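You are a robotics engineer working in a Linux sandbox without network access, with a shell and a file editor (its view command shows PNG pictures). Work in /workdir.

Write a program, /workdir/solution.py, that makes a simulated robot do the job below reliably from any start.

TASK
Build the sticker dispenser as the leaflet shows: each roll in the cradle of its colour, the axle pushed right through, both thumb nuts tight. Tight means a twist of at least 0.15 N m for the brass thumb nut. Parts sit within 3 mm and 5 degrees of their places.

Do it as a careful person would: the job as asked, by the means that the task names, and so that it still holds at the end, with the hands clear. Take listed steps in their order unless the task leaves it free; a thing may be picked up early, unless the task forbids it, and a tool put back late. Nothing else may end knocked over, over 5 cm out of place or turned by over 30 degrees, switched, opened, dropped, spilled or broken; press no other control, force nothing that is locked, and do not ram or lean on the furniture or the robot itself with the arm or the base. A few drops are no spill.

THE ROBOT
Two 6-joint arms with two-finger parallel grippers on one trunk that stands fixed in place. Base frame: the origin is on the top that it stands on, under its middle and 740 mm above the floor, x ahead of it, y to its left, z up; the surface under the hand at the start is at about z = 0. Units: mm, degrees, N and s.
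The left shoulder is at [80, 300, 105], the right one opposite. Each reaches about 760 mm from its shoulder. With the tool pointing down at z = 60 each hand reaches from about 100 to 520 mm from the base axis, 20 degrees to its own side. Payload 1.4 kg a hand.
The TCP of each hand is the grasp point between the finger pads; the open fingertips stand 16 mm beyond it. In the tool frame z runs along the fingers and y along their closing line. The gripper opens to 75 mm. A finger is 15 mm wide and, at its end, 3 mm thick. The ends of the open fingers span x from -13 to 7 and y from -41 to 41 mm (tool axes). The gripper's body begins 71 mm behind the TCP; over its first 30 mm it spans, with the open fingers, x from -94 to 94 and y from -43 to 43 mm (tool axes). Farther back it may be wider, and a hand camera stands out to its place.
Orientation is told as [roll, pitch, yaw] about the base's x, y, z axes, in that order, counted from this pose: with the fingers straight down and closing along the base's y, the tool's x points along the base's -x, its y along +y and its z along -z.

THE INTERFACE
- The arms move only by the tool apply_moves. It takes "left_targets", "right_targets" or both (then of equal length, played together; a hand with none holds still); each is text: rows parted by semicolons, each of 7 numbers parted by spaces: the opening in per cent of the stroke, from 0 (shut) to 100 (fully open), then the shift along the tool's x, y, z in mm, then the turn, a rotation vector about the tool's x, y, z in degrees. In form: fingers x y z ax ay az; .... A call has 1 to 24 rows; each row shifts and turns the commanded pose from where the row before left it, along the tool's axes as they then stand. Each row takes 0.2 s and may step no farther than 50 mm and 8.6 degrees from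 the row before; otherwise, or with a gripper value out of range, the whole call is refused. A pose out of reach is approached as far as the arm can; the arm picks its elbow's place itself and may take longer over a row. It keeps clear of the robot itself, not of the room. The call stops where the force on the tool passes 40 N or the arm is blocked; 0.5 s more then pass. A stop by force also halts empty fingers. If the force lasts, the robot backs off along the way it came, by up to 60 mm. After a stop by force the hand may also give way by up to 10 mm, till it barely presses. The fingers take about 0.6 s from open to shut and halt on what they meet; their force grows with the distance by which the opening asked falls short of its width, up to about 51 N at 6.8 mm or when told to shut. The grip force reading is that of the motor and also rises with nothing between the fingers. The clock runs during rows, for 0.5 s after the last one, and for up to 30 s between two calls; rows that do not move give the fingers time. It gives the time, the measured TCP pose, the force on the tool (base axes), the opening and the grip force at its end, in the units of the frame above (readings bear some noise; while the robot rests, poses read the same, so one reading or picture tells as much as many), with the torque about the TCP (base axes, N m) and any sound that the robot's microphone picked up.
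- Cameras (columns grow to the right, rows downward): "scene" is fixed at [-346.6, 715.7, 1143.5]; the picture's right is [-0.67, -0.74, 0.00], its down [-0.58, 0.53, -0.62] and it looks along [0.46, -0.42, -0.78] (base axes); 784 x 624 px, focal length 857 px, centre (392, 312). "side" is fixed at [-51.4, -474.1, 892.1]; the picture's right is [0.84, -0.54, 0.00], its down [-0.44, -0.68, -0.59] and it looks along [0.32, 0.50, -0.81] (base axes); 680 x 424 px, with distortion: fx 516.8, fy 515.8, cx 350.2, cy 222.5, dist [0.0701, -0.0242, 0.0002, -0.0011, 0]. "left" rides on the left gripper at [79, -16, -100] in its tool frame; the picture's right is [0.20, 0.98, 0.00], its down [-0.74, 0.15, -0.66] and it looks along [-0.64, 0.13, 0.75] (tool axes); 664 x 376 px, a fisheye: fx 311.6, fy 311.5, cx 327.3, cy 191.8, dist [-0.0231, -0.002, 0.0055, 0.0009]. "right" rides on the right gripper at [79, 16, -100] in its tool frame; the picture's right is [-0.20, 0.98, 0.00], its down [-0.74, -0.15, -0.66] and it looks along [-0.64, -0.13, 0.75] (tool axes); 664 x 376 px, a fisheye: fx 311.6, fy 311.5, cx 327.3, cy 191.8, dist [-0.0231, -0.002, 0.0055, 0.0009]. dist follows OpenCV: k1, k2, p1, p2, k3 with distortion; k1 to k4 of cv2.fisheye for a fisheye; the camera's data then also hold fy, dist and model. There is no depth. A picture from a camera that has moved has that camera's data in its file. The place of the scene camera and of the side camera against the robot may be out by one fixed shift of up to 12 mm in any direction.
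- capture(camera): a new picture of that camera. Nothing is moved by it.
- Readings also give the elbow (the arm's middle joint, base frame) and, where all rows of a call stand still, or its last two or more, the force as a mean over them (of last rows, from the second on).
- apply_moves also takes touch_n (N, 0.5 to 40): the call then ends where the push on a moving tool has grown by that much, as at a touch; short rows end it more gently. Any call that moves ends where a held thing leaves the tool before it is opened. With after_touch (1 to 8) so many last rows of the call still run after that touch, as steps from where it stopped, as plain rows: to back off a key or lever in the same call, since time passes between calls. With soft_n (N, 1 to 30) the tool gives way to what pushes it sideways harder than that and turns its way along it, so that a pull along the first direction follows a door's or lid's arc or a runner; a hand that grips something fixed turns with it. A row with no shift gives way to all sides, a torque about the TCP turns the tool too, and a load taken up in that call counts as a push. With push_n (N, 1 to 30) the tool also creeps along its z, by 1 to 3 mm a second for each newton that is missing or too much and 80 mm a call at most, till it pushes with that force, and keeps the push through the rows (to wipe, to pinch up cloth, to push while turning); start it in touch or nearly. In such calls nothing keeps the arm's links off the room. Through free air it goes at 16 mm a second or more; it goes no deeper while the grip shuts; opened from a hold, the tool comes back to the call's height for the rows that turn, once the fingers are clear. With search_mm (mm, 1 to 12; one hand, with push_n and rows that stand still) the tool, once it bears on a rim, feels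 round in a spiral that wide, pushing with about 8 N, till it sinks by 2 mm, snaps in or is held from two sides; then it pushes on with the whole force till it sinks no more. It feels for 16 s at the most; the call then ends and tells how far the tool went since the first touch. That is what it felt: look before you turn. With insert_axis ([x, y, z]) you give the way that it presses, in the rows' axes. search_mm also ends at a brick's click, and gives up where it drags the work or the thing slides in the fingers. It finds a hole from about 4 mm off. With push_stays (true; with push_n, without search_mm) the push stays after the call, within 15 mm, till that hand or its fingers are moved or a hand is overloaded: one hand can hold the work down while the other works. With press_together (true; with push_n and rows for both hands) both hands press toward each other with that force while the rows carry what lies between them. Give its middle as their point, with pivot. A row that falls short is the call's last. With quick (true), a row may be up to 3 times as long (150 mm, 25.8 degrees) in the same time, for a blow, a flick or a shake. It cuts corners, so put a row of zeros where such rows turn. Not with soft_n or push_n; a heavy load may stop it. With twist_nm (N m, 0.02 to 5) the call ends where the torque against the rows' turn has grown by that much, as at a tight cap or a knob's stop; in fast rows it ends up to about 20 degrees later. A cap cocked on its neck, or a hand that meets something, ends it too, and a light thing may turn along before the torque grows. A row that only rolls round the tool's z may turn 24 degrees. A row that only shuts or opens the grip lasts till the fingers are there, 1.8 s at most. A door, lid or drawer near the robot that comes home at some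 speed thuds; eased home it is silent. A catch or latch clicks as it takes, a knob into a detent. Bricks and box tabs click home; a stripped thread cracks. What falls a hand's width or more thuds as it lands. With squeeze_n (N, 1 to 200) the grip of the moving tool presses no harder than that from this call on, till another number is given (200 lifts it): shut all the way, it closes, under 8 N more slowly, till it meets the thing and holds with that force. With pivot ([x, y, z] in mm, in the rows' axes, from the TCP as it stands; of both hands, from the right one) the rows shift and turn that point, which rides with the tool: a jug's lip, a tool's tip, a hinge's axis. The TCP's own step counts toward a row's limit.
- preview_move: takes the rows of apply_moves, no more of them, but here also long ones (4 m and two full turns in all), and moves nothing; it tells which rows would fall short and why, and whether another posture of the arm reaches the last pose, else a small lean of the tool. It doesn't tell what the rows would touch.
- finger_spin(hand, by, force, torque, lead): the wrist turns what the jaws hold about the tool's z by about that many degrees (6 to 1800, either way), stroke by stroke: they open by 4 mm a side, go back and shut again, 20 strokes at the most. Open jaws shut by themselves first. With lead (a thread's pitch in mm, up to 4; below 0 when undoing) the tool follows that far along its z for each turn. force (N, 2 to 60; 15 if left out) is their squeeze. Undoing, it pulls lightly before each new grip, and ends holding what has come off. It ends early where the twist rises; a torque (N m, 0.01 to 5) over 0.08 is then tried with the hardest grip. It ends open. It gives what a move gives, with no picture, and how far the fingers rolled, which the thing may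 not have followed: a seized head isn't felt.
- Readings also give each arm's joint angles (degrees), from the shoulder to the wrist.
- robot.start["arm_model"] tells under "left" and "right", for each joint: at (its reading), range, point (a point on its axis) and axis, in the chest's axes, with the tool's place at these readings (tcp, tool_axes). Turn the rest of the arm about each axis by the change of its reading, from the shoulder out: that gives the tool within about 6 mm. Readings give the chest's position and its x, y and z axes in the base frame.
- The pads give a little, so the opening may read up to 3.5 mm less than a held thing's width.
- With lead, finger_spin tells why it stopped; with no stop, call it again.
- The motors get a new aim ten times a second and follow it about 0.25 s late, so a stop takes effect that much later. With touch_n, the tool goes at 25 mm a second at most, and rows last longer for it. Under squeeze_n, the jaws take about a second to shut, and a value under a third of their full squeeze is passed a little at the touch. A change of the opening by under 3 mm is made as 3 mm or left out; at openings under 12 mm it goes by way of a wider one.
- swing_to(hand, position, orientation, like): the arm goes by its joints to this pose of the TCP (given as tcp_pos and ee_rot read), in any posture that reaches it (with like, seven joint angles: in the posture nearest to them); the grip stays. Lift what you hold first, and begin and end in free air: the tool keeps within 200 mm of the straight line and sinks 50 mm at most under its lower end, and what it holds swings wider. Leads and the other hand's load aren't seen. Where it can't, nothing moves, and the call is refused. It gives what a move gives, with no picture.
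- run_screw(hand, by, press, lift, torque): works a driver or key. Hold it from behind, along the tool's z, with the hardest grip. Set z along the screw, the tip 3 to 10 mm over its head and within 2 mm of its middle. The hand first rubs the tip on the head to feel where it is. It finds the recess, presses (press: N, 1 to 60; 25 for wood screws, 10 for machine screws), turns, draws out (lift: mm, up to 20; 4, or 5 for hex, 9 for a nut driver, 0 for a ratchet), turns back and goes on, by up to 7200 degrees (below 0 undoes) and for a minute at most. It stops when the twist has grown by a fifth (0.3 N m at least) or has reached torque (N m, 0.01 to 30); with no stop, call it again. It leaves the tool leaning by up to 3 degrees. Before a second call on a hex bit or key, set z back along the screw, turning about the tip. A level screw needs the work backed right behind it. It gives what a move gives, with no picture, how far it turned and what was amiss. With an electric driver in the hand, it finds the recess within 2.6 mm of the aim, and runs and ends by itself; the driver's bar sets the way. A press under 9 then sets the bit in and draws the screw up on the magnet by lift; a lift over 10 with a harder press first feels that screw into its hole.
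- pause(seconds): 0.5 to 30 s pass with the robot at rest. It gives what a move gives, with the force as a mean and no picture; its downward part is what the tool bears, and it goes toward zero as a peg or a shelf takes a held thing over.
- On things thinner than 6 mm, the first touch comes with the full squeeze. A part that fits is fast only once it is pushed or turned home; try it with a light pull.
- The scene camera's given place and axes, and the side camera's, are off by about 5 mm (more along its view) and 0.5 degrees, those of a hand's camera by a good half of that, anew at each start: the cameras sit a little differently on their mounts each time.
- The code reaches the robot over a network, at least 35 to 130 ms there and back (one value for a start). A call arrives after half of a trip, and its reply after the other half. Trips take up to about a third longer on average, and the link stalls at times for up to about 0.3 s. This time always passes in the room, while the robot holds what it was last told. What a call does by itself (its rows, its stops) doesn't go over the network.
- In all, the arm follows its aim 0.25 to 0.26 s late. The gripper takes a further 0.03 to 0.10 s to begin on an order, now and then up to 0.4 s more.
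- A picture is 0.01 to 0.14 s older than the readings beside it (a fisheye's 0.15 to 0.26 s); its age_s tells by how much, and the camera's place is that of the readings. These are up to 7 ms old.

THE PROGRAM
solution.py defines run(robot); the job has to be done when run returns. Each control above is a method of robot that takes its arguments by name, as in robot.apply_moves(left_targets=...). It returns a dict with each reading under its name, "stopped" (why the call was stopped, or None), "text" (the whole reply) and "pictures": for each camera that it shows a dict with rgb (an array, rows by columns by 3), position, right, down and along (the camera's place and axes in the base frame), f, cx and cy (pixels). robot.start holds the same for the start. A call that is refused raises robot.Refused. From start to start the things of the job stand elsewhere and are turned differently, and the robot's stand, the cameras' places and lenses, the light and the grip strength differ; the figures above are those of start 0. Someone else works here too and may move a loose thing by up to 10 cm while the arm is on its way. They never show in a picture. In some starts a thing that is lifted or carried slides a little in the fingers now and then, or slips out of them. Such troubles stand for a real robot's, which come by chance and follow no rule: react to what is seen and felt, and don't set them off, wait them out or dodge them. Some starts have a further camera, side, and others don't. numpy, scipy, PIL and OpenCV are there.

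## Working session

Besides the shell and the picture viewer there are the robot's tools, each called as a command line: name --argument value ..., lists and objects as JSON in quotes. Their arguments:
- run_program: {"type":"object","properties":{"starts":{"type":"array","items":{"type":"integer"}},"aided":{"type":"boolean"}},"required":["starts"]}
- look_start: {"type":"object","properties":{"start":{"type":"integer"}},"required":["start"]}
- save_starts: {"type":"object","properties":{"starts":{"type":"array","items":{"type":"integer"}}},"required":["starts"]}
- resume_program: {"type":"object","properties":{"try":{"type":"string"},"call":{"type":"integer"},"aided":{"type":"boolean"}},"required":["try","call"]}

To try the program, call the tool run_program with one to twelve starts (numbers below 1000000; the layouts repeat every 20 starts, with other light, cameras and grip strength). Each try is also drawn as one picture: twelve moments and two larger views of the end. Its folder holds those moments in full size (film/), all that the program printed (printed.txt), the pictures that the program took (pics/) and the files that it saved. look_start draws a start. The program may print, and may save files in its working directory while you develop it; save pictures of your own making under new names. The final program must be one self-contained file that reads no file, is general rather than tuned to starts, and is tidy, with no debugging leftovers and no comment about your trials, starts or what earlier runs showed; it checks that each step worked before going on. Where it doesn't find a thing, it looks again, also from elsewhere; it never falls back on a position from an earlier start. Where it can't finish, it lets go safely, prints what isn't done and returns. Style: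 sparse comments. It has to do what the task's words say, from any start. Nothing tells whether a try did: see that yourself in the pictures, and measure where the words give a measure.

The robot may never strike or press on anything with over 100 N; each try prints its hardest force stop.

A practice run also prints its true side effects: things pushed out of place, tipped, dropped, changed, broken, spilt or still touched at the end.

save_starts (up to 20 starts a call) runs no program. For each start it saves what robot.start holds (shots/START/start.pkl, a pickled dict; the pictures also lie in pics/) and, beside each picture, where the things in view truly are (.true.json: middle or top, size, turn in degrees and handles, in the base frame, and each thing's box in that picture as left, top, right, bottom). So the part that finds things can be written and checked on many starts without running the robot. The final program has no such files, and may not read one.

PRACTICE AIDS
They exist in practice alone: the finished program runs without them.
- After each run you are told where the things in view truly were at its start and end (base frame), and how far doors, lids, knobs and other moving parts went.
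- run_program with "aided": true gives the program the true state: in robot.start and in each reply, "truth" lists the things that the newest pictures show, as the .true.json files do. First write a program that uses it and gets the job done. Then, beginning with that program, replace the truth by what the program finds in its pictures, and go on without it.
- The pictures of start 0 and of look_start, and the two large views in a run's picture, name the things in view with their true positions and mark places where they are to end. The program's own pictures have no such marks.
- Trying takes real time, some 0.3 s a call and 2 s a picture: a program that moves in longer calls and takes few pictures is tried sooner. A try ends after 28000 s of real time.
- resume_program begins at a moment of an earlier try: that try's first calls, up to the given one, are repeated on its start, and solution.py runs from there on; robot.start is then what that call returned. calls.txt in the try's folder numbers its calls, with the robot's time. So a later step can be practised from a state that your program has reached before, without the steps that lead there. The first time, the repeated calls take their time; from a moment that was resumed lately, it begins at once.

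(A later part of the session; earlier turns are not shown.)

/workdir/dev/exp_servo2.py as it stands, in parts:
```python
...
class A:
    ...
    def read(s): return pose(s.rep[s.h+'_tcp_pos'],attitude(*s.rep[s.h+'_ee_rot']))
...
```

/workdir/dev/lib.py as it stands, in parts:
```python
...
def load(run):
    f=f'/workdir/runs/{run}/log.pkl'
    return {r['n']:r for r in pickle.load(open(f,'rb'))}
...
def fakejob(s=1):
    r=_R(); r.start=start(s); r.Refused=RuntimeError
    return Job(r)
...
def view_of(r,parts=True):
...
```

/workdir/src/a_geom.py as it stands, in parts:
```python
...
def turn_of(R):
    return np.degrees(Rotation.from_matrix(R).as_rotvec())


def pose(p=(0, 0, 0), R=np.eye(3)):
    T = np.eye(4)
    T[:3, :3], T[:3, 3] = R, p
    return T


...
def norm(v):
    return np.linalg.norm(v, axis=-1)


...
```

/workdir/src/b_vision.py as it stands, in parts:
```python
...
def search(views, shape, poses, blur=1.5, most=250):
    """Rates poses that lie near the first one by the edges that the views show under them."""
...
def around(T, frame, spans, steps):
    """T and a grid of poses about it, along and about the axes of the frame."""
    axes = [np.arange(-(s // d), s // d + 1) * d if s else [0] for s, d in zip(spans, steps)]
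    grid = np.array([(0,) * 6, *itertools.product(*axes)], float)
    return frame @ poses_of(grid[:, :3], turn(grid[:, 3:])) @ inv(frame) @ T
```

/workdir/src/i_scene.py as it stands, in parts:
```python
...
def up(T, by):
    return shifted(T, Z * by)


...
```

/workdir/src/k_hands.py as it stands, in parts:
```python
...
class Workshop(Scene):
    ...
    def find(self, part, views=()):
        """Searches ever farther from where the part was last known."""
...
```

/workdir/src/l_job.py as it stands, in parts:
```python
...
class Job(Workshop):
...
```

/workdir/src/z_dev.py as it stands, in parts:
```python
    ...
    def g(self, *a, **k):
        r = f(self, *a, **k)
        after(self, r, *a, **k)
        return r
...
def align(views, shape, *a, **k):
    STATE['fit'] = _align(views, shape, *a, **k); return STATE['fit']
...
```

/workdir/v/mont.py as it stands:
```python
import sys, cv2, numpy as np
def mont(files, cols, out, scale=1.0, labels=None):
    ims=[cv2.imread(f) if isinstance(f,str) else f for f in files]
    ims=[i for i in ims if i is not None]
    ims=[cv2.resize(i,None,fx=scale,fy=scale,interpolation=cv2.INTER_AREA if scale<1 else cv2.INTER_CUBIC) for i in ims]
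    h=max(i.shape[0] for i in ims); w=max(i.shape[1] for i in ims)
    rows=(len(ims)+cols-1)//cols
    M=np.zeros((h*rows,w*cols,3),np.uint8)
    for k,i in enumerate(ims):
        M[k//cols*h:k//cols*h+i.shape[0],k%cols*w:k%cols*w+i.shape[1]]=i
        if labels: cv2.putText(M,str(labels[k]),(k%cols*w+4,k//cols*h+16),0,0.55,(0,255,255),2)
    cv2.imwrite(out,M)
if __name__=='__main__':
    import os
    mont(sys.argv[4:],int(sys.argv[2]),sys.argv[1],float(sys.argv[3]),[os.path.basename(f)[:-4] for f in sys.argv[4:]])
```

```bash
cd /workdir && cat src/l_job.py src/z_dev.py
```

```text
# ---------------------------------------------------------------- the job

AXLE_TIP, NUT_START, NUT_OPENING = np.array([0, 123.0, 0]), 5.3, 37
WRIST_FRICTION, TIGHT, FIRM = 0.1, 0.16, 0.22  # N m


class Job(Workshop):
    def __init__(self, robot):
        super().__init__(robot)
        self.plates = [Plate(f'plate {k + 1}', RACK[k], pose((0, y, SLOT_FLOOR + 24))) for k, y in enumerate(SLOTS)]
        self.rolls = [Roll(f'{colour} roll', (40, -300, 40), pose((0, y, AXLE_LEVEL)), colour) for colour, y in reversed(CRADLES.items())]
        self.axle = Axle('axle', AXLE_REST, pose((0, 0.7, AXLE_LEVEL - 0.5)))
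        self.bar = Bar('peel bar', BAR_REST, pose((STUDS[0, 0], 0, SHOULDER_TOP + 2.8)))
        self.nuts = [Nut(f'thumb nut {k + 1}', (-110, -300, 18), pose((*stud, SHOULDER_TOP + 11.6))) for k, stud in enumerate(STUDS[::-1])]
        self.parts = [*self.plates, *self.rolls, self.axle, self.bar, *self.nuts]

    def survey(self):
        left, right = self.arms
        stored = [*self.plates, self.axle, self.bar]
        for part in stored:
            self.record(part, pose(part.near))
        self.park(right)
        self.orient(left, True)
        self.inspect(left, box((-80, 100), (176, 410), [62]), 260)
        self.park(left)
        views = [self.orient(right, False)]
        for x, y in ((70, -220), (70, -370), (-90, -300)):
            view = self.glance(box((x - 80, x, x + 80), (y - 80, y, y + 80), [40]), 260)
            views += [view] if view else []
        for part in self.rolls + self.nuts:
            merit, T = detect(part, views, self.obstacles(), part.near)
            if merit > 1.15 * SURE:
                self.record(part, T, views)
        for part in self.rolls + self.nuts:
            if part.T is None and self.find(part, views):
                self.record(part, part.T, views)

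    def stations(self, part):
        """Free places where the part can be set down to be gripped anew."""
        if isinstance(part, Plate):
            places = [plate.goal for plate in self.plates] + [pose(place) for place in RACK]
        elif isinstance(part, Roll):
            places = [roll.goal for roll in self.rolls] + [pose((x, y, BOARD_TOP + 27.5)) for x, y in CHOCKS]
        elif isinstance(part, Nut):
            places = [pose((x, y, BOARD_TOP + 6)) for x, ys in ((-112, (-160, -80, 0, 80)), (40, (-180, -340)), (-55, (-255, -345))) for y in ys]
            tipped = [pose((0, 0, z), turn(Z * yaw) @ turn(X * tilt)) for tilt, z in ((35, 5.2), (48, 6.2)) for yaw in range(0, 360, 90)]
            places += [T @ tip for T in places[4:] for tip in tipped] if part.T is not None and abs(part.T[2, 2]) < 0.8 else []
        elif part is self.axle:
            places = [pose(AXLE_REST + y * Y) for y in (0, -30, 30)]
        else:
            places = [pose(BAR_REST)]
        others = [other for other in self.parts if other is not part and other.T is not None]
        taken = Obstacles([(other.shape, other.T) for other in others])
        return [T for T in places if taken.clearance(act(T, part.skin)) > 2.5]

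    def set_down(self, arm, goal):
        part = arm.part
        if isinstance(part, Plate):
            self.seat(arm, goal, (15, 15), (1.6, 0.8, 2.5), (0, 0, -24), along=Y)
        elif isinstance(part, Roll):
            self.seat(arm, goal, (46, 8), (2.0, 1.3, 3.0), along=X)
        else:
            self.seat(arm, goal, (12, 8), (2.0, 2.0, 3.0), along=X)
        self.release(arm)
        if isinstance(part, Nut) and abs(goal[2, 2]) < 0.95:
            part.T = None

    # ------------------------------------------------------------ the axle

    @staticmethod
    def threaded(T):
        tip = act(T, AXLE_TIP)
        return SLOTS[0] - 3 < tip[1] < SLOTS[-1] + 40 and norm(tip[[0, 2]] - (0, AXLE_LEVEL)) < 9 and T[1, 1] > 0.99

    @staticmethod
    def drawn_back(home, y):
        """The axle on its line with its tip at y."""
        return shifted(home, Y * (y - act(home, AXLE_TIP)[1]))

    def thread_axle(self, arm, home):
        entry = self.drawn_back(home, SLOTS[0] - 7)
        self.travel(arm, arm.aim(up(entry, 15) @ inv(arm.hold)))
        now = self.see_held(arm)
        watching = self.watch(arm, act(now, np.outer(range(-100, 121, 20), Y)) - 12 * Z, X, [entry, home, up(home, 50)])
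        self.see_held(arm, watching)
        for _ in range(3):
            self.bring(arm, entry, (1.0, 2.5, 1.0), [AXLE_TIP, self.axle.mark], watching)
            if self.push_axle(arm, home):
                return self.release(arm)
            self.withdraw(arm)
        raise Trouble('the axle does not go through the plates')

    def push_axle(self, arm, home):
        """Pushes the axle through plate after plate; where its tip stubs, it tries again a little to each side."""
        for y in SLOTS[SLOTS > act(arm.T @ arm.hold, AXLE_TIP)[1] - 5]:
            for lean in ((0, 0, 0), (-0.5, 0, 0), (0.5, 0, 0), (0, 0, 0.5), (0, 0, -0.5)):
                there = self.drawn_back(home, y + 11) @ pose(self.axle.mark, turn(lean)) @ pose(-self.axle.mark) @ inv(arm.hold)
                arm.line(there, 4, rest=1)
                self.look(arm)
                if there[1, 3] - arm.T[1, 3] < 4.5:
                    break
                arm.line(self.drawn_back(home, y - 8) @ inv(arm.hold), 4)
            else:
                return False
        self.see_held(arm)
        arm.line(shifted(home, 3 * Y) @ inv(arm.hold), 3, rest=1)
        self.see_held(arm)
        arm.line(home @ inv(arm.hold), 2, rest=1)
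        return True

    def push_home(self, arm, home):
        if not self.push_axle(arm, home):
            raise Trouble('the axle does not go through the plates')
        self.release(arm)

    # ------------------------------------------------------------ the bar and the nuts

    def lay_bar(self, arm, goal):
        self.seat(arm, goal, (18, 18), (0.7, 0.7, 2.5), [(0, -114, 0), (0, 114, 0)], True, X)
        self.release(arm)

    def start_nut(self, arm, goal):
        self.seat(arm, up(goal, NUT_START), (7, 7), (0.6, 0.6, 2), (0, 0, -6), along=X)
        self.release(arm)

    def stroke(self, nut):
        """The arm and the tool poses for the longest clockwise turn of the nut, with the nut at the origin."""
        tools = poses_of((0, 0, 14), [attitude(0, 0, -yaw) for yaw in np.arange(0, 550, 7.5)]) @ pose(1.5 * X)
        obstacles, ways = self.obstacles(without=nut), []
        for arm in self.arms:
            qs, spares = self.belief.readings(arm.side, pose(nut.goal[:3, 3]) @ tools)
            free = np.array([s > 4 and self.clearance(arm, q, obstacles, NUT_OPENING) > 2.5 for q, s in zip(qs, spares)])
            for first, count in itertools.product(range(48), (7, 13, 19, 25)):
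                span = slice(first, first + count)
                if free[span].all():
                    ways.append((25 / count + stretch(qs[span]).mean() + facing(tools[first], nut.goal) / 4, arm, tools[span]))
        if not ways:
            raise Trouble(f'no hand can turn the {nut.name}')
        return min(ways, key=lambda way: way[0])[1:]

    def see_nut(self, arm, nut):
        """Measures how high the nut stands on its stud."""
        view = self.look(arm)
        T = up(nut.goal, nut.T[2, 3] - nut.goal[2, 3])
        fit = align([view], nut.shape, T, (0.4, 0.4, 2, 0.2, 0.2, 0.2), None, (4, 3, 2, 2))
        if rating(nut, [view], fit) > LIKELY:
            self.record(nut, fit.T)
        elif not self.refit(nut, [view]) or not nut.started():
            nut.T = None
            raise Trouble(f'the {nut.name} is not on its stud')

    @staticmethod
    def twist(arm, poses, stride):
        """Turns the gripped nut through the poses, feeling the torque after each stride; gives the poses passed and the torque."""
        arm.set_opening(0, squeeze_n=200)
        for end in range(stride, len(poses), stride):
            arm.follow([arm.aim(T) for T in poses[end - stride + 1:end + 1]], rest=2)
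            torque = arm.reply[arm.side + '_wrist_torque'][2]
            if torque > WRIST_FRICTION + FIRM or arm.miss(poses[end], (4, 4, 6), (0, 0, 0)) > 2:
                break
        arm.set_opening(NUT_OPENING)
        return poses[:end + 1], torque

    def tighten(self, nut):
        """Screws the nut down stroke by stroke, until it has twice resisted as a tight one does."""
        arm, tools = self.stroke(nut)
        self.park(self.other(arm))
        arm.opening, torques = NUT_OPENING, []
        self.travel(arm, arm.aim(up(pose(nut.T[:3, 3]) @ tools[0], 35)))
        for _ in range(12 + 400 // len(tools)):
            self.see_nut(arm, nut)
            down = nut.T[2, 3] - nut.goal[2, 3] < 1.2
            poses = pose((*nut.goal[:2, 3], nut.T[2, 3])) @ tools
            arm.sync()
            arm.settle(poses[0], (1.3, 1.3, 1.2), tries=1)
            passed, torque = self.twist(arm, poses, 6 if down else len(poses) - 1)
            torques += [torque - WRIST_FRICTION] * int(down)
            nut.tight = sum(t > FIRM for t in torques) > 1 or sum(t > TIGHT for t in torques) > 3
            if nut.tight or len(torques) > 4 + 100 // len(tools):
                break
            arm.follow([arm.aim(T) for T in passed[-2::-1]], rest=1)
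        arm.line(up(arm.T, 40))
        self.see_nut(arm, nut)
        if not nut.tight:
            raise Trouble(f'the {nut.name} is not tight yet')

    # ------------------------------------------------------------ the order of things

    def advance(self, part):
        """Takes the part one move nearer to its place."""
        put, ending, lift = self.set_down, {}, 25
        if isinstance(part, Roll):
            ending = {'passing': lambda tools: [up(tools, 30), up(tools, 58)]}
        elif isinstance(part, Nut) and part.started():
            return self.tighten(part)
        elif isinstance(part, Nut):
            put, ending = self.start_nut, {'extra': lambda tools: facing(tools, part.goal) + 30 * (1 + tools[..., 2, 2])}
        elif part is self.bar:
            put = self.lay_bar
        elif part is self.axle and self.threaded(part.T):
            put, lift, ending = self.push_home, 0, {'passing': lambda tools: []}
        elif part is self.axle:
            put, ending = self.thread_axle, {'passing': lambda tools: [shifted(tools, (0, y, z)) for y, z in ((-80, 0), (-160, 0), (-230, 0), (-230, 20))]}
        move = plan(self, part, part.goal, self.stations(part) if lift else [], **ending)
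        try:
            self.pick(part, move, lift)
            (put if move.final else self.set_down)(move.arm, move.end if lift else part.nearest_twin(move.end, move.start))
        except Trouble:
            move.arm.shunned += [move.arm.aim(T @ move.grip.T) for T in (move.start, move.end)]
            raise

    def withdraw(self, arm):
        """Takes the held part straight out of whatever it is in."""
        arm.sync()
        now = arm.T @ arm.hold
        if arm.part is self.axle and self.threaded(now):
            arm.line(self.drawn_back(self.axle.nearest_twin(self.axle.goal, now), SLOTS[0] - 9) @ inv(arm.hold), 5, rest=1)
        elif act(now, arm.part.skin)[:, 2].min() < CRUISE:
            arm.line(up(arm.T, CRUISE - act(now, arm.part.skin)[:, 2].min()))

    def put_aside(self, arm):
        self.withdraw(arm)
        self.see_held(arm)
        options = [self.leaving(arm, T) for T in self.stations(arm.part)]
        options = [(cost + norm(gap(T, arm.T)[:3]) / 300 + 3 * (arm.part.off(T, arm.part.goal)[0] < 1), T) for cost, T in options if T is not None]
        if not options:
            raise Trouble(f'there is no place to put the {arm.part.name} aside')
        self.set_down(arm, min(options, key=lambda option: option[0])[1])

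    def recover(self):
        """Frees both hands."""
        for arm in self.arms:
            if arm.part and arm.holding():
                self.put_aside(arm)
            if arm.part:
                arm.part.near, arm.part = (arm.T @ arm.hold)[:3, 3], None
            if arm.T[2, 3] < 110:
                arm.sync()
                arm.set_opening(arm.width + 14 if arm.opening == 0 else arm.opening)
                arm.line(back(arm.T, 45))

    def install(self, part):
        failures, failed = 0, False
        for arm in self.arms:
            arm.shunned = []
        for _ in range(14):
            try:
                if failed:
                    self.recover()
                failed = False
                if part.T is None and not self.find(part):
                    break
                if part.home():
                    return
                self.advance(part)
            except Trouble as trouble:
                print(f'Trying again: {trouble}.')
                failures, failed = failures + 1, True
            if failures > 6:
                break
        raise Trouble(f'the {part.name} could not be put in its place')

    def review(self, parts):
        """Looks the placed parts over from two sides; True if all of them are still in their places."""
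        seen, points = [], np.vstack([act(part.T, part.skin[::9]) for part in parts])
        views = [view for view in (self.glance(points[points[:, 2] > AXLE_LEVEL], 230, seen) for _ in range(2)) if view]
        for part in parts:
            if views and not self.refit(part, views):
                part.T = None
        return all(part.home() for part in parts)

    def work(self):
        self.survey()
        for stage, checked in ((self.plates, self.plates), (self.rolls, self.rolls), ([self.axle, self.bar, *self.nuts], [self.axle])):
            for _ in range(3):
                for part in stage:
                    self.install(part)
                if self.review(checked):
                    break
            else:
                raise Trouble('some parts do not stay in their places')

    def let_go(self, arm):
        """Lowers a part that cannot be put aside until it nearly touches something, and opens the hand."""
        obstacles, drop = self.obstacles(arm), 0
        while drop < 300 and self.clearance(arm, arm.aim(up(arm.T, -drop - 2)), obstacles, arm.grip.loose, True) > 1:
            drop += 2
        arm.line(up(arm.T, -drop), rest=1)
        self.release(arm)

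    def leave(self):
        """Ends with both hands empty and clear of the work."""
        with contextlib.suppress(Trouble):
            self.recover()
        for arm in self.arms:
            with contextlib.suppress(Trouble):
                if arm.part:
                    self.let_go(arm)
                self.park(arm)


def facing(tools, goal):
    """The cost of a hand camera that looks away from the middle of the base."""
    return 1 - tools[..., :2, 0] @ unit(goal[:2, 3])


def run(robot):
    job = Job(robot)
    try:
        job.work()
    except Trouble as trouble:
        print(f'Stopped: {trouble}. Not done: ' + ', '.join(part.name for part in job.parts if not part.home()) + '.')
    else:
        print('The dispenser is built.')
    job.leave()


# ---- dev instrumentation (not in the final file)
import pickle, time, traceback, sys
np.set_printoptions(precision=2, suppress=True, linewidth=200)
LOG, CALLS = [], []
STATE = dict(n=0, job=None)
def _t():
    j = STATE['job']
    return max(a.reply['time_s'] for a in j.arms) if j else 0
def _items(job, view):
    return [(p.name, type(p).__name__, T) for p in job.parts for shape, T, m in view.blockers if shape is p.shape]
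def wrap(cls, name, after):
    f = getattr(cls, name)
    def g(self, *a, **k):
        r = f(self, *a, **k)
        after(self, r, *a, **k)
        return r
    setattr(cls, name, g)
def _snap(job, v, arm):
    STATE['job'] = job; STATE['n'] += 1; v.n = STATE['n']; v.T0 = v.tool; job.last = v
    v.rec = dict(n=v.n, side=arm.side, rgb=v.raw, lens=v.lens, T=v.T, tool=v.tool, width=arm.width, q=arm.q, items=_items(job, v), fits=[], t=_t(), mount=arm.mount,
                 partner=(job.other(arm).T, job.other(arm).width), balance=v.balance)
    LOG.append(v.rec)
_vi = View.__init__
def _vinit(self, picture):
    _vi(self, picture); self.raw = picture['rgb']
View.__init__ = _vinit
wrap(Scene, 'snap', _snap)
def _loc(job, f, v, arm, guess=None):
    v.rec.update(T=v.T, tool=v.tool, items=_items(job, v), mount=arm.mount, balance=v.balance)
    print(f'[{_t():.0f}] pic {v.n} {arm.side} kit {f.share:.2f}/{f.count:.0f}', gap(v.T0, v.tool), '' if v.located else 'NOT LOCATED')
wrap(Scene, 'localise', _loc)
wrap(Belief, 'loosen', lambda b, r, *a: print('  LOOSEN', a))
wrap(Scene, 'calibrate_camera', lambda j, f, arm, v: print('  mount', arm.side, f'{f.share:.2f}', arm.mount[:3, 3]))
_align = align
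def align(views, shape, *a, **k):
    STATE['fit'] = _align(views, shape, *a, **k); return STATE['fit']
def _held(job, T, arm, views):
    p = arm.part; f = STATE['fit']
    for v in views: v.rec['fits'].append((p.name, type(p).__name__, T))
    print(f'  held {p.name} {f.share:.2f}/{f.count:.0f} v{len(views)} at', gap(p.nearest_twin(p.goal, T), T).round(1), 'hold', arm.hold[:3, 3].round(1))
wrap(Job, 'fit_held', _held)
def _refit(job, ok, p, views, *a, **k):
    f = STATE['fit']
    for v in views: v.rec['fits'].append((p.name, type(p).__name__, p.T if ok else f.T))
    print(f'  refit {p.name} {"ok" if ok else "FAILED"} {rating(p, views, f):.2f} n{f.count:.0f}', *((p.T[:3, 3].round(1), 'off %.1f mm %.1f deg' % p.off(p.T, p.goal)) if ok else ()))
wrap(Job, 'refit', _refit)
_detect = detect
def detect(p, views, *a):
    t = time.process_time(); m, T = _detect(p, views, *a)
    print(f'  detect {p.name} {m:.2f}', [v.n for v in views], *((T[:3, 3].round(1), 'y', T[:3, 1], 'z', T[:3, 2]) if T is not None else ()), f'{time.process_time() - t:.0f}s')
    return m, T
wrap(Job, 'study', lambda j, ok, p, T: print('  study', p.name, ok, p.T[:3, 3] if ok else ''))
wrap(Job, 'watch', lambda j, ok, *a: print('  watch', ok))
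_note = Arm.note
def _n(self, reply):
    _note(self, reply)
    heard = [l for l in reply.get('text', '').split('\n') if l and not l.startswith(('left_', 'right_', 'chest', 'time_s', 'left joints allow', 'right joints allow', 'stops so far', 'head pan'))]
    if reply.get('stopped') or heard: print('    REPLY', reply.get('stopped'), heard)
    if hasattr(self, 'command'): CALLS.append(dict(side=self.side, t=reply['time_s'], cmd=joints(self.side, self.command), q=self.q, gap=gap(self.command, self.reading), droop=self.droop.copy(), heading=self.heading.copy(), part=self.part and self.part.name, F=reply[self.side + '_contact_force'], ja=reply[self.side + '_joint angles'], by=sys._getframe(3).f_code.co_name))
Arm.note = _n
_shake = Arm.shake
def _sh(self, T, *a, **k):
    b = gap(T, self.T); r = _shake(self, T, *a, **k); print('    shake', b.round(1), '->', gap(T, self.T).round(1)); return r
Arm.shake = _sh
wrap(Arm, 'line', lambda s, r, T, *a, **k: print('    line err', gap(T, s.T).round(1), 'F', s.reply[s.side + '_contact_force']))
wrap(Arm, 'set_opening', lambda s, r, w, **k: print('    opening', w, '->', s.width, s.reply[s.side + '_grasp_force']))
wrap(Scene, 'travel', lambda j, r, arm, q, *a, **k: print(f'  [{arm.reply["time_s"]:.0f}] travel', arm.side, q.round(0), 'err', gap(j.belief.frames(arm.side, q)[-1], arm.T).round(1)))
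_plan = plan
def plan(scene, part, *a, **k):
    t = time.process_time(); m = _plan(scene, part, *a, **k)
    print('PLAN', part.name, m.arm.side, f'cost {m.cost:.1f}', 'final' if m.final else f'via {m.end[:3, 3]}', 'w', m.grip.width, 'z', (m.start @ m.grip.T)[:3, 2], (m.end @ m.grip.T)[:3, 2], f'{time.process_time() - t:.1f}s')
    return m
_run = run
SKIP = ()
_install = Job.install
def _inst(self, part):
    if not any(k in part.name for k in SKIP): _install(self, part)
Job.install = _inst
_review = Job.review
def _rev(self, parts):
    if any(k in parts[0].name for k in SKIP): return True
    ok = _review(self, parts); print('REVIEW', ok); return ok
Job.review = _rev
_twist = Job.twist
def _tw(arm, poses, stride):
    s = gap(np.eye(4), inv(poses[0]) @ arm.T).round(1)
    r = _twist(arm, poses, stride); print('STROKE', arm.side, f'z {poses[0][2, 3] - 14:.1f} n {len(r[0])} torque {r[1]}', s); return r
Job.twist = staticmethod(_tw)
def _nut_truth(r):
    t = [t for t in r.get('truth') or [] if 'nut' in t['name']]
    return f"{t[0]['centre']} yaw {t[0]['yaw']} tilt {t[0]['tilt']}" if t else ''
def _exp(self, nut):
    arm, tools = self.stroke(nut); self.park(self.other(arm)); arm.opening = NUT_OPENING
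    self.travel(arm, arm.aim(up(pose(nut.T[:3, 3]) @ tools[0], 35)))
    stops = 0
    def tell(tag, poses):
        g = gap(np.eye(4), inv(poses[0]) @ arm.T)
        print(tag, arm.side, f'z {nut.T[2, 3]:.1f} turned {norm(g[3:]):.0f} at', (arm.T @ pose(-1.5 * X))[:3, 3].round(1) - nut.goal[:3, 3], 'tq', arm.reply[arm.side + '_wrist_torque'][2], 'F', arm.reply[arm.side + '_contact_force'], 'w', arm.width, _nut_truth(arm.reply), '|', _nut_truth(self.robot.capture(camera=arm.side)))
    for k in range(24):
        self.see_nut(arm, nut)
        poses = pose((*nut.goal[:2, 3], nut.T[2, 3])) @ tools
        arm.sync(); arm.settle(poses[0], (1.3, 1.3, 1.2), tries=1)
        arm.set_opening(0, squeeze_n=200)
        if stops < 3:
            try:
                arm._drive([arm.aim(T) for T in poses[1:]], twist_nm=(0.15, 0.2, 0.25)[stops])
            except Trouble as t:
                stops += 1; print('  halt', t)
            tell('EXP', poses)
        else:
            stops += 1
            for e in range(2, 13, 2):
                try: arm.follow([arm.aim(T) for T in poses[e - 1:e + 1]], rest=1)
                except Trouble as t: print('  halt', t); break
                finally: tell('  STEP', poses)
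        arm.set_opening(NUT_OPENING)
        if stops > 4: break
        j = int(np.argmin([norm(gap(T, arm.T)[3:]) for T in poses])); arm.sync()
        arm.follow([arm.aim(T) for T in poses[j::-1]], rest=1)
    nut.tight = True
    arm.line(up(arm.T, 40)); self.see_nut(arm, nut)
Job.tighten = _exp
def run(robot):
    t = time.time()
    try:
        _run(robot)
        print('END', f'{_t():.0f}')
    except Exception:
        traceback.print_exc(file=sys.stdout)
    finally:
        j = STATE['job']
        if j: print('kit', inv(j.belief.base())[:3, 3])
        print(f'real {time.time() - t:.0f}s cpu {time.process_time():.0f}s pics {STATE["n"]}')
        for r in LOG: r['rgb'] = cv2.imencode('.png', r['rgb'])[1]
        pickle.dump(LOG, open('log.pkl', 'wb')); pickle.dump(CALLS, open('calls.pkl', 'wb'))
        print(' ' * 3000)
```

View /workdir/start0/pics/000_side.png

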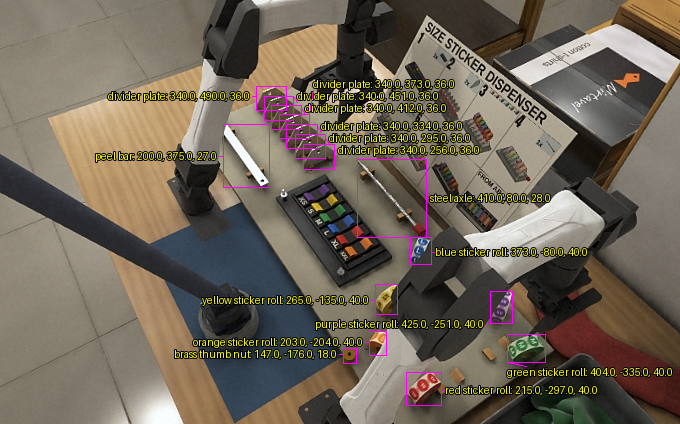

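```bash
cd /workdir && ls runs | tail -20; cat dev/lib.py dev/t_held.py dev/t_arms.py; cat dev/dry.py
```

```text
014_start1
014_start15
015_start0
015_start15
015_start2
016_start20
016_start21
016_start22
016_start23
016_start24
016_start25
016_start26
016_start28
016_start32
016_start33
016_start35
016_start36
018_start21
018_start22
018_start26
import sys,os,glob,pickle,json,time
sys.path.insert(0,'/workdir/v')
from mont import mont
for f in sorted(glob.glob('/workdir/src/[a-y]_*.py')):
    exec(compile(open(f).read(),f,'exec'))
np.set_printoptions(precision=2,suppress=True,linewidth=170)
def rpy(r,p,y): return Rotation.from_euler('xyz',[r,p,y],degrees=True).as_matrix()@np.diag([-1.,1,-1])
def overlay(view,items,s=2,crop=None,gamma=.7,rot=True):
    im=(255*(np.clip(view.rgb,0,255)/255)**gamma).astype('u1')[...,::-1]
    x0,y0,x1,y1=crop or (0,0,im.shape[1],im.shape[0])
    x0=max(0,int(x0));y0=max(0,int(y0));x1=int(x1);y1=int(y1)
    im=cv2.resize(np.ascontiguousarray(im[y0:y1,x0:x1]),None,fx=s,fy=s,interpolation=cv2.INTER_CUBIC)
    cols=[(0,255,0),(255,255,0),(0,0,255),(255,0,255)]
    for shape,T in items:
        idx,look=view.outline(shape,T)
        for (u,v),l in zip(view.pixels(act(T,shape.points[idx])),look):
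            cv2.circle(im,(int(((u-x0+.5)*s-.5)*16),int(((v-y0+.5)*s-.5)*16)),12 if s<3 else 20,cols[l],-1,cv2.LINE_AA,4)
    return cv2.rotate(im,cv2.ROTATE_180) if rot and view.fisheye else im
def planeview(view,O,U,V,ur,vr,s,gamma=.6,step=10):
    us=np.arange(ur[0],ur[1],np.sign(ur[1]-ur[0])/s);vs=np.arange(vr[0],vr[1],np.sign(vr[1]-vr[0])/s)
    Pp=np.array(O,float)+us[None,:,None]*U+vs[:,None,None]*V
    uv=view.pixels(Pp).astype('f4')
    im=cv2.remap(view.rgb,uv,None,cv2.INTER_CUBIC)
    im=np.ascontiguousarray((255*(np.clip(im,0,255)/255)**gamma).astype('u1')[...,::-1])
    for u in range(-1000,1000,step):
        if min(ur)<u<max(ur):
            c=int(abs(u-ur[0])*s); cv2.putText(im,str(u),(c-10,12),0,.35,(0,255,255))
            for v in range(-1000,1000,step):
                if min(vr)<v<max(vr): cv2.circle(im,(c,int(abs(v-vr[0])*s)),1,(0,255,255),-1)
    for v in range(-1000,1000,step):
        if min(vr)<v<max(vr): cv2.putText(im,str(v),(0,int(abs(v-vr[0])*s)+4),0,.35,(0,255,255))
    return im
def tcp(r,h): return pose(r[h+'_tcp_pos'],rpy(*r[h+'_ee_rot']))
def start(s): return pickle.load(open(f'/workdir/shots/{s}/start.pkl','rb'))
SHAPES=dict(Plate=PLATE,Roll=ROLL,Axle=AXLE,Bar=BAR,Nut=NUT)
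def load(run):
    f=f'/workdir/runs/{run}/log.pkl'
    return {r['n']:r for r in pickle.load(open(f,'rb'))}
class _R: pass
def fakejob(s=1):
    r=_R(); r.start=start(s); r.Refused=RuntimeError
    return Job(r)
_J={}
def view_of(r,parts=True):
    if not _J: _J['j']=fakejob()
    j=_J['j']; arm=j.arms[r['side']=='right']
    v=View({**r['lens'],'rgb':cv2.imdecode(r['rgb'],1)})
    v.T=r['T']; v.tool=r['tool']; v.balance=r['balance']; v.located=True; v.n=r['n']
    v.blockers=[(KIT,np.eye(4),-0.3),(ROOM,np.eye(4),0.)]+[(s,T,1.2) for s,T in arm.solids(v.tool,r['width'])]
    v.blockers+=[(s,T,3.) for s,T in j.other(arm).solids(*r['partner'])]
    v.items={n:(copy.copy(SHAPES[k]),T) for n,k,T in r['items']}
    if parts: v.blockers+=[(s,T,0.7) for s,T in v.items.values()]
    return v
def show(r,s=2,crop=None,kit=True,marks=True):
    v=view_of(r)
    items=[(KIT,np.eye(4))] if kit else []
    fits={n:(v.items[n][0] if n in v.items else SHAPES[k],T) for n,k,T in r['fits']}
    items+=list({**v.items,**fits}.values())
    im=overlay(v,items if marks else [],s,crop)
    cv2.putText(im,f"{r['n']} {r['side']}",(5,20),0,.7,(0,255,255),2)
    return im

def truth(s):
    out={}
    for f in glob.glob(f'/workdir/shots/{s}/**/*.true.json',recursive=True):
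        d=json.load(open(f))
        for t in (d if isinstance(d,list) else d.get('things',d)):
            out[(t['name'],tuple(np.round(t['centre'])))]=t
    return list(out.values())
def kit_of(s):
    a=[t for t in truth(s) if 'axle' in t['name']][0]['centre']
    return np.array([round(a[0]-130),round(a[1]),0.])
exec(open('/workdir/dev/lib.py').read())
# re-run fit_held on logged pictures: t_held.py RUN n1,n2 [name]
L=load(sys.argv[1]); j=fakejob(); ims=[]
for n in map(int,sys.argv[2].split(',')):
    r=L[n]; v=view_of(r); name,kind,T=r['fits'][0]
    p=[p for p in j.parts if p.name==name][0]; arm=j.arms[r['side']=='right']
    v.blockers=[b for b in v.blockers if b[0] is not v.items.get(name,[0])[0]]
    arm.part=p; arm.hold=inv(r['tool'])@T
    t=time.time(); T2=j.fit_held(arm,[v]); print(n,name,gap(T,T2).round(1),arm.hold[:3,3].round(1),getattr(arm,'sure',None),f'{time.time()-t:.1f}s')
    ims.append(overlay(v,[(p.shape,T2)],1.2))
mont(ims,2,'/workdir/v/m.png',1)
exec(open('/workdir/dev/lib.py').read())
def balls(side,q):
    f=chain(side,q); out=[(f'h{k}',act(f[-1],b[:3]),b[3]) for k,b in enumerate(HAND_BALLS)]
    for name,i,j in (('up',1,2),('fore',2,3),('wrist',3,4)):
        out+=[(name+str(k),p,0) for k,p in enumerate(np.linspace(f[i,:3,3],f[j,:3,3],9))]
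    return out
for run,t0,t1 in (('016_start28',505,530),('016_start32',620,645),('016_start23',780,860)):
    C=pickle.load(open(f'/workdir/runs/{run}/calls.pkl','rb')); q={}
    print(run)
    for c in C:
        q[c['side']]=c['q']
        if t0<c['t']<t1 and norm(c['gap'][:3])>4:
            d=sorted((round(float(norm(a[1]-b[1])-a[2]-b[2])),a[0],b[0]) for a in balls('left',q['left']) for b in balls('right',q['right']))
            best={}
            for v,a,b in d: best.setdefault((a if a[0]=='h' else a[:2],b if b[0]=='h' else b[:2]),(v,a,b))
            print(round(c['t']),c['side'],c['gap'][:3].round(0),list(best.values())[:5])
exec(open('/workdir/dev/lib.py').read())
import traceback
NUTS={0:[(147,-176,18),(129,-271,11,90)],1:[(230,-180,18),(215,-219,18)],2:[(230,-230,18),(259,-329,18)],3:[(191,-231,18),(129,-175,11,43)],4:[(252,-222,18),(176,-128,6)],
5:[(230,-130,18),(76,-167,6)],6:[(246,-281,18),(192,-338,18)],8:[(212,-124,18),(230,-80,18)],9:[(230,-230,18),(193,-300,18)],12:[(230,-80,18),(176,-187,6)],13:[(195,-174,18),(180,-130,18)],
15:[(125,-227,6),(180,-305,18)],16:[(230,-330,18),(166,-404,6)],18:[(230,-280,18),(223,-324,18)]}
class Fake:
    class Refused(Exception): pass
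    def __init__(s,n):
        s.start=start(n); s.r=dict(s.start); s.r['stopped']=None; s.r['text']=''; s.t=0; s.grip=0
    def put(s,h,T):
        s.r[h+'_tcp_pos']=T[:3,3].copy(); s.r[h+'_ee_rot']=Rotation.from_matrix(T[:3,:3]@DOWN).as_euler('xyz',degrees=True)
    def apply_moves(s,left_targets=None,right_targets=None,**k):
        h='left' if left_targets else 'right'; T=tcp(s.r,h)
        for row in (left_targets or right_targets).split(';'):
            v=np.array(row.split(),float); T=T@nudge(v[1:]); s.t+=.2
            q=joints(h,T)
            if spare(q)<-1.9: print('LIMIT',q)
        s.t+=.6; s.put(h,T); s.r[h+'_width']=max(v[0]*.755,s.grip if v[0]==0 else 0); return dict(s.r)
    def preview_move(s,left_targets=None,right_targets=None):
        h='left' if left_targets else 'right'; s.np=getattr(s,'np',0)+1
        q=joints(h,tcp(s.r,h)@nudge(np.array((left_targets or right_targets).split(),float)[1:])); return dict(text='ok' if own_room(h,q)>-1 else 'fall short')
    def swing_to(s,**k): return dict(s.r)
    def finger_spin(s,**k): s.r['stopped']='twist'; r=dict(s.r); s.r['stopped']=None; return r
class V: pass
def look(self,arm):
    v=V(); v.tool=arm.T; v.T=arm.T@arm.mount; v.blockers=[]; v.located=True; self.robot.t+=.1; return v
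Scene.look=look
def refit(self,part,views,T=None):
    m=self.move
    if norm(part.T[:3,3]-m.end[:3,3])<14 and norm(part.T[:3,3]-m.start[:3,3])>0.01: self.record(part,m.end)
    return True
Job.refit=refit
Job.fit_held=lambda self,arm,views: arm.T@arm.hold
_pick=Job.pick
def pick(self,part,move,*a):
    self.move=move; self.robot.grip=move.grip.width; g=move.start@move.grip.T; e=move.end@move.grip.T
    self.out.append(f"{part.name.split()[0][:3]}:{move.arm.side[0]}{move.cost:.1f}"+('' if move.final else f'>{move.end[:2,3].round(0)}')+(f'w{move.grip.width}' if move.grip.width in(22,19.6) and 'nut' not in part.name else ''))
    return _pick(self,part,move,*a)
Job.pick=pick
_w=Job.watch
def watch(self,*a):
    r=_w(self,*a); self.out.append('W' if r else 'NOWATCH'); return r
Job.watch=watch
def tighten(self,nut):
    arm,tools=self.stroke(nut); self.out.append(f'T{arm.side[0]}{len(tools)}'); nut.tight=True; nut.T=nut.goal
Job.tighten=tighten
def fnd(self,p,views=()):
    p.T=pose((*self.move.end[:2,3],BOARD_TOP+6)); return True
Job.find=fnd
def setup(s):
    j=Job(Fake(s)); K=kit_of(s); j.belief.kit=pose(K); j.out=[]
    Arm.lag=staticmethod(lambda q: np.full(6,.001))
    for p in [*j.plates,j.axle,j.bar]: p.T=pose(p.near)
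    for p in j.rolls:
        t=[t for t in truth(s) if t['name'].startswith(p.colour)][0]
        p.T=pose(t['centre']-K,turn(Z*(t['yaw']-90)))
    for p,n in zip(j.nuts,NUTS.get(s,[K+(-100,-260,18),K+(-100,-335,18)])): p.T=pose(np.array(n[:3])-K,turn(Y*(n[3] if len(n)>3 else 0)))
    return j
if __name__=='__main__':
  for s in map(int,sys.argv[1:]):
    j=setup(s); t=time.time()
    try:
        for a in j.arms: j.park(a)
        for p in j.parts:
            if isinstance(p,Plate): p.T=p.goal
            else: j.install(p)
    except Exception as e:
        print(repr(e)) if isinstance(e,Trouble) else traceback.print_exc()
    print(s,' '.join(j.out),f'previews {getattr(j.robot,"np",0)} sim {j.robot.t:.0f} cpu {time.time()-t:.0f}',flush=True)
```

```bash
cd /workdir && ls runs/016_start21 && python - <<'E'
import re
s=open('src/z_dev.py').read()
a=s.index("_twist = Job.twist"); b=s.index("def run(robot):")
s=s[:a]+s[b:]
open('src/z_dev.py','w').write(s)
E
cat > dev/t_held2.py <<'E'
exec(open('/workdir/dev/lib.py').read())
# candidates for every held fit of a run
def cands(views,part,tool,T):
    frame=tool@pose((0,0,5)); sigma=(1,0.4,1.5,0.5,2,0.5)
    def best_fit(starts, spans):
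        guesses = []
        for start in starts:
            poses = around(start, frame, spans, (1, 1, 1, 1, 3, 1))
            slides, tilts = poses[:, :3, 3] - T[:3, 3], norm(turn_of(poses[:, :3, :3] @ T[:3, :3].T))
            odds = norm(slides * (0.004, 0.004, 0.002)) + 0.008 * np.maximum(slides[:, 2], 0) + 0.002 * tilts
            merits = search(views, part.shape, poses, 1.0, 120) - odds / len(starts) ** 0.5
            guesses.append((merits.max(), poses[merits.argmax()]))
        return [align(views, part.shape, guess, sigma, frame, (3, 2, 2)) for _, guess in sorted(guesses, key=lambda g: -g[0])[:3]]
    stay=align(views,part.shape,T,sigma,frame,(3,2,2))
    near=best_fit([T],(5,0,12,0,12,0))
    wide=best_fit(around(up(T,-12),frame,(0,0,9,0,36,0),(1,1,9,1,9,1))[1:],(12,0,4,0,3,0)) if max(stay.share,near[0].share)<0.55 else []
    return [stay]+near+wide
out=[]
for run in sys.argv[1:]:
    L=load(run); j=fakejob(); skip=set()
    for n,r in L.items():
        if n in skip or not r['fits']: continue
        name,kind,Tf=r['fits'][0]
        v=view_of(r)
        if name not in v.items: continue
        T=v.items[name][1]
        held=re_held=None
        txt=getattr(j,'txt',None) or open(f'/workdir/runs/{run}/printed.txt').read(); j.txt=txt
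        i=txt.find(f'] pic {n} '); nxt=txt[i:].split('\n')[1:3]
        nxt=[l for l in txt[i:].split('\n')[1:6] if 'LOOSEN' not in l and 'REPLY' not in l]
        views=[v]
        if nxt[0].startswith('  held') and ' v1 ' in nxt[0]: pass
        elif '] pic' in nxt[0] and nxt[1].startswith('  held') and ' v2 ' in nxt[1]:
            skip.add(n+1); views.append(view_of(L[n+1]))
        else: continue
        p=[p for p in j.parts if p.name==name][0]
        for w in views: w.blockers=[b for b in w.blockers if b[0] is not w.items.get(name,[0])[0]]
        cs=cands(views,p,r['tool'],T)
        out.append(dict(run=run,n=n,name=name,nv=len(views),tool=r['tool'],width=r['width'],T=T,old=Tf,c=[(f.T,f.share,f.count) for f in cs]))
pickle.dump(out,open(f'/workdir/v/held_{sys.argv[1]}.pkl','wb'))
E
export OMP_NUM_THREADS=1; (time python dev/t_held2.py 016_start2{0,1,2,3,4,5}) 2>&1 | tail -4 & (time python dev/t_held2.py 016_start{26,28,32,33,35,36}) 2>&1 | tail -4; wait
```

```text
calls.pkl
calls.txt
film
film.png
log.pkl
pics
printed.txt
solution.py

real	0m50.770s
user	0m49.535s
sys	0m0.504s

real	2m17.252s
user	2m16.283s
sys	0m0.800s
```

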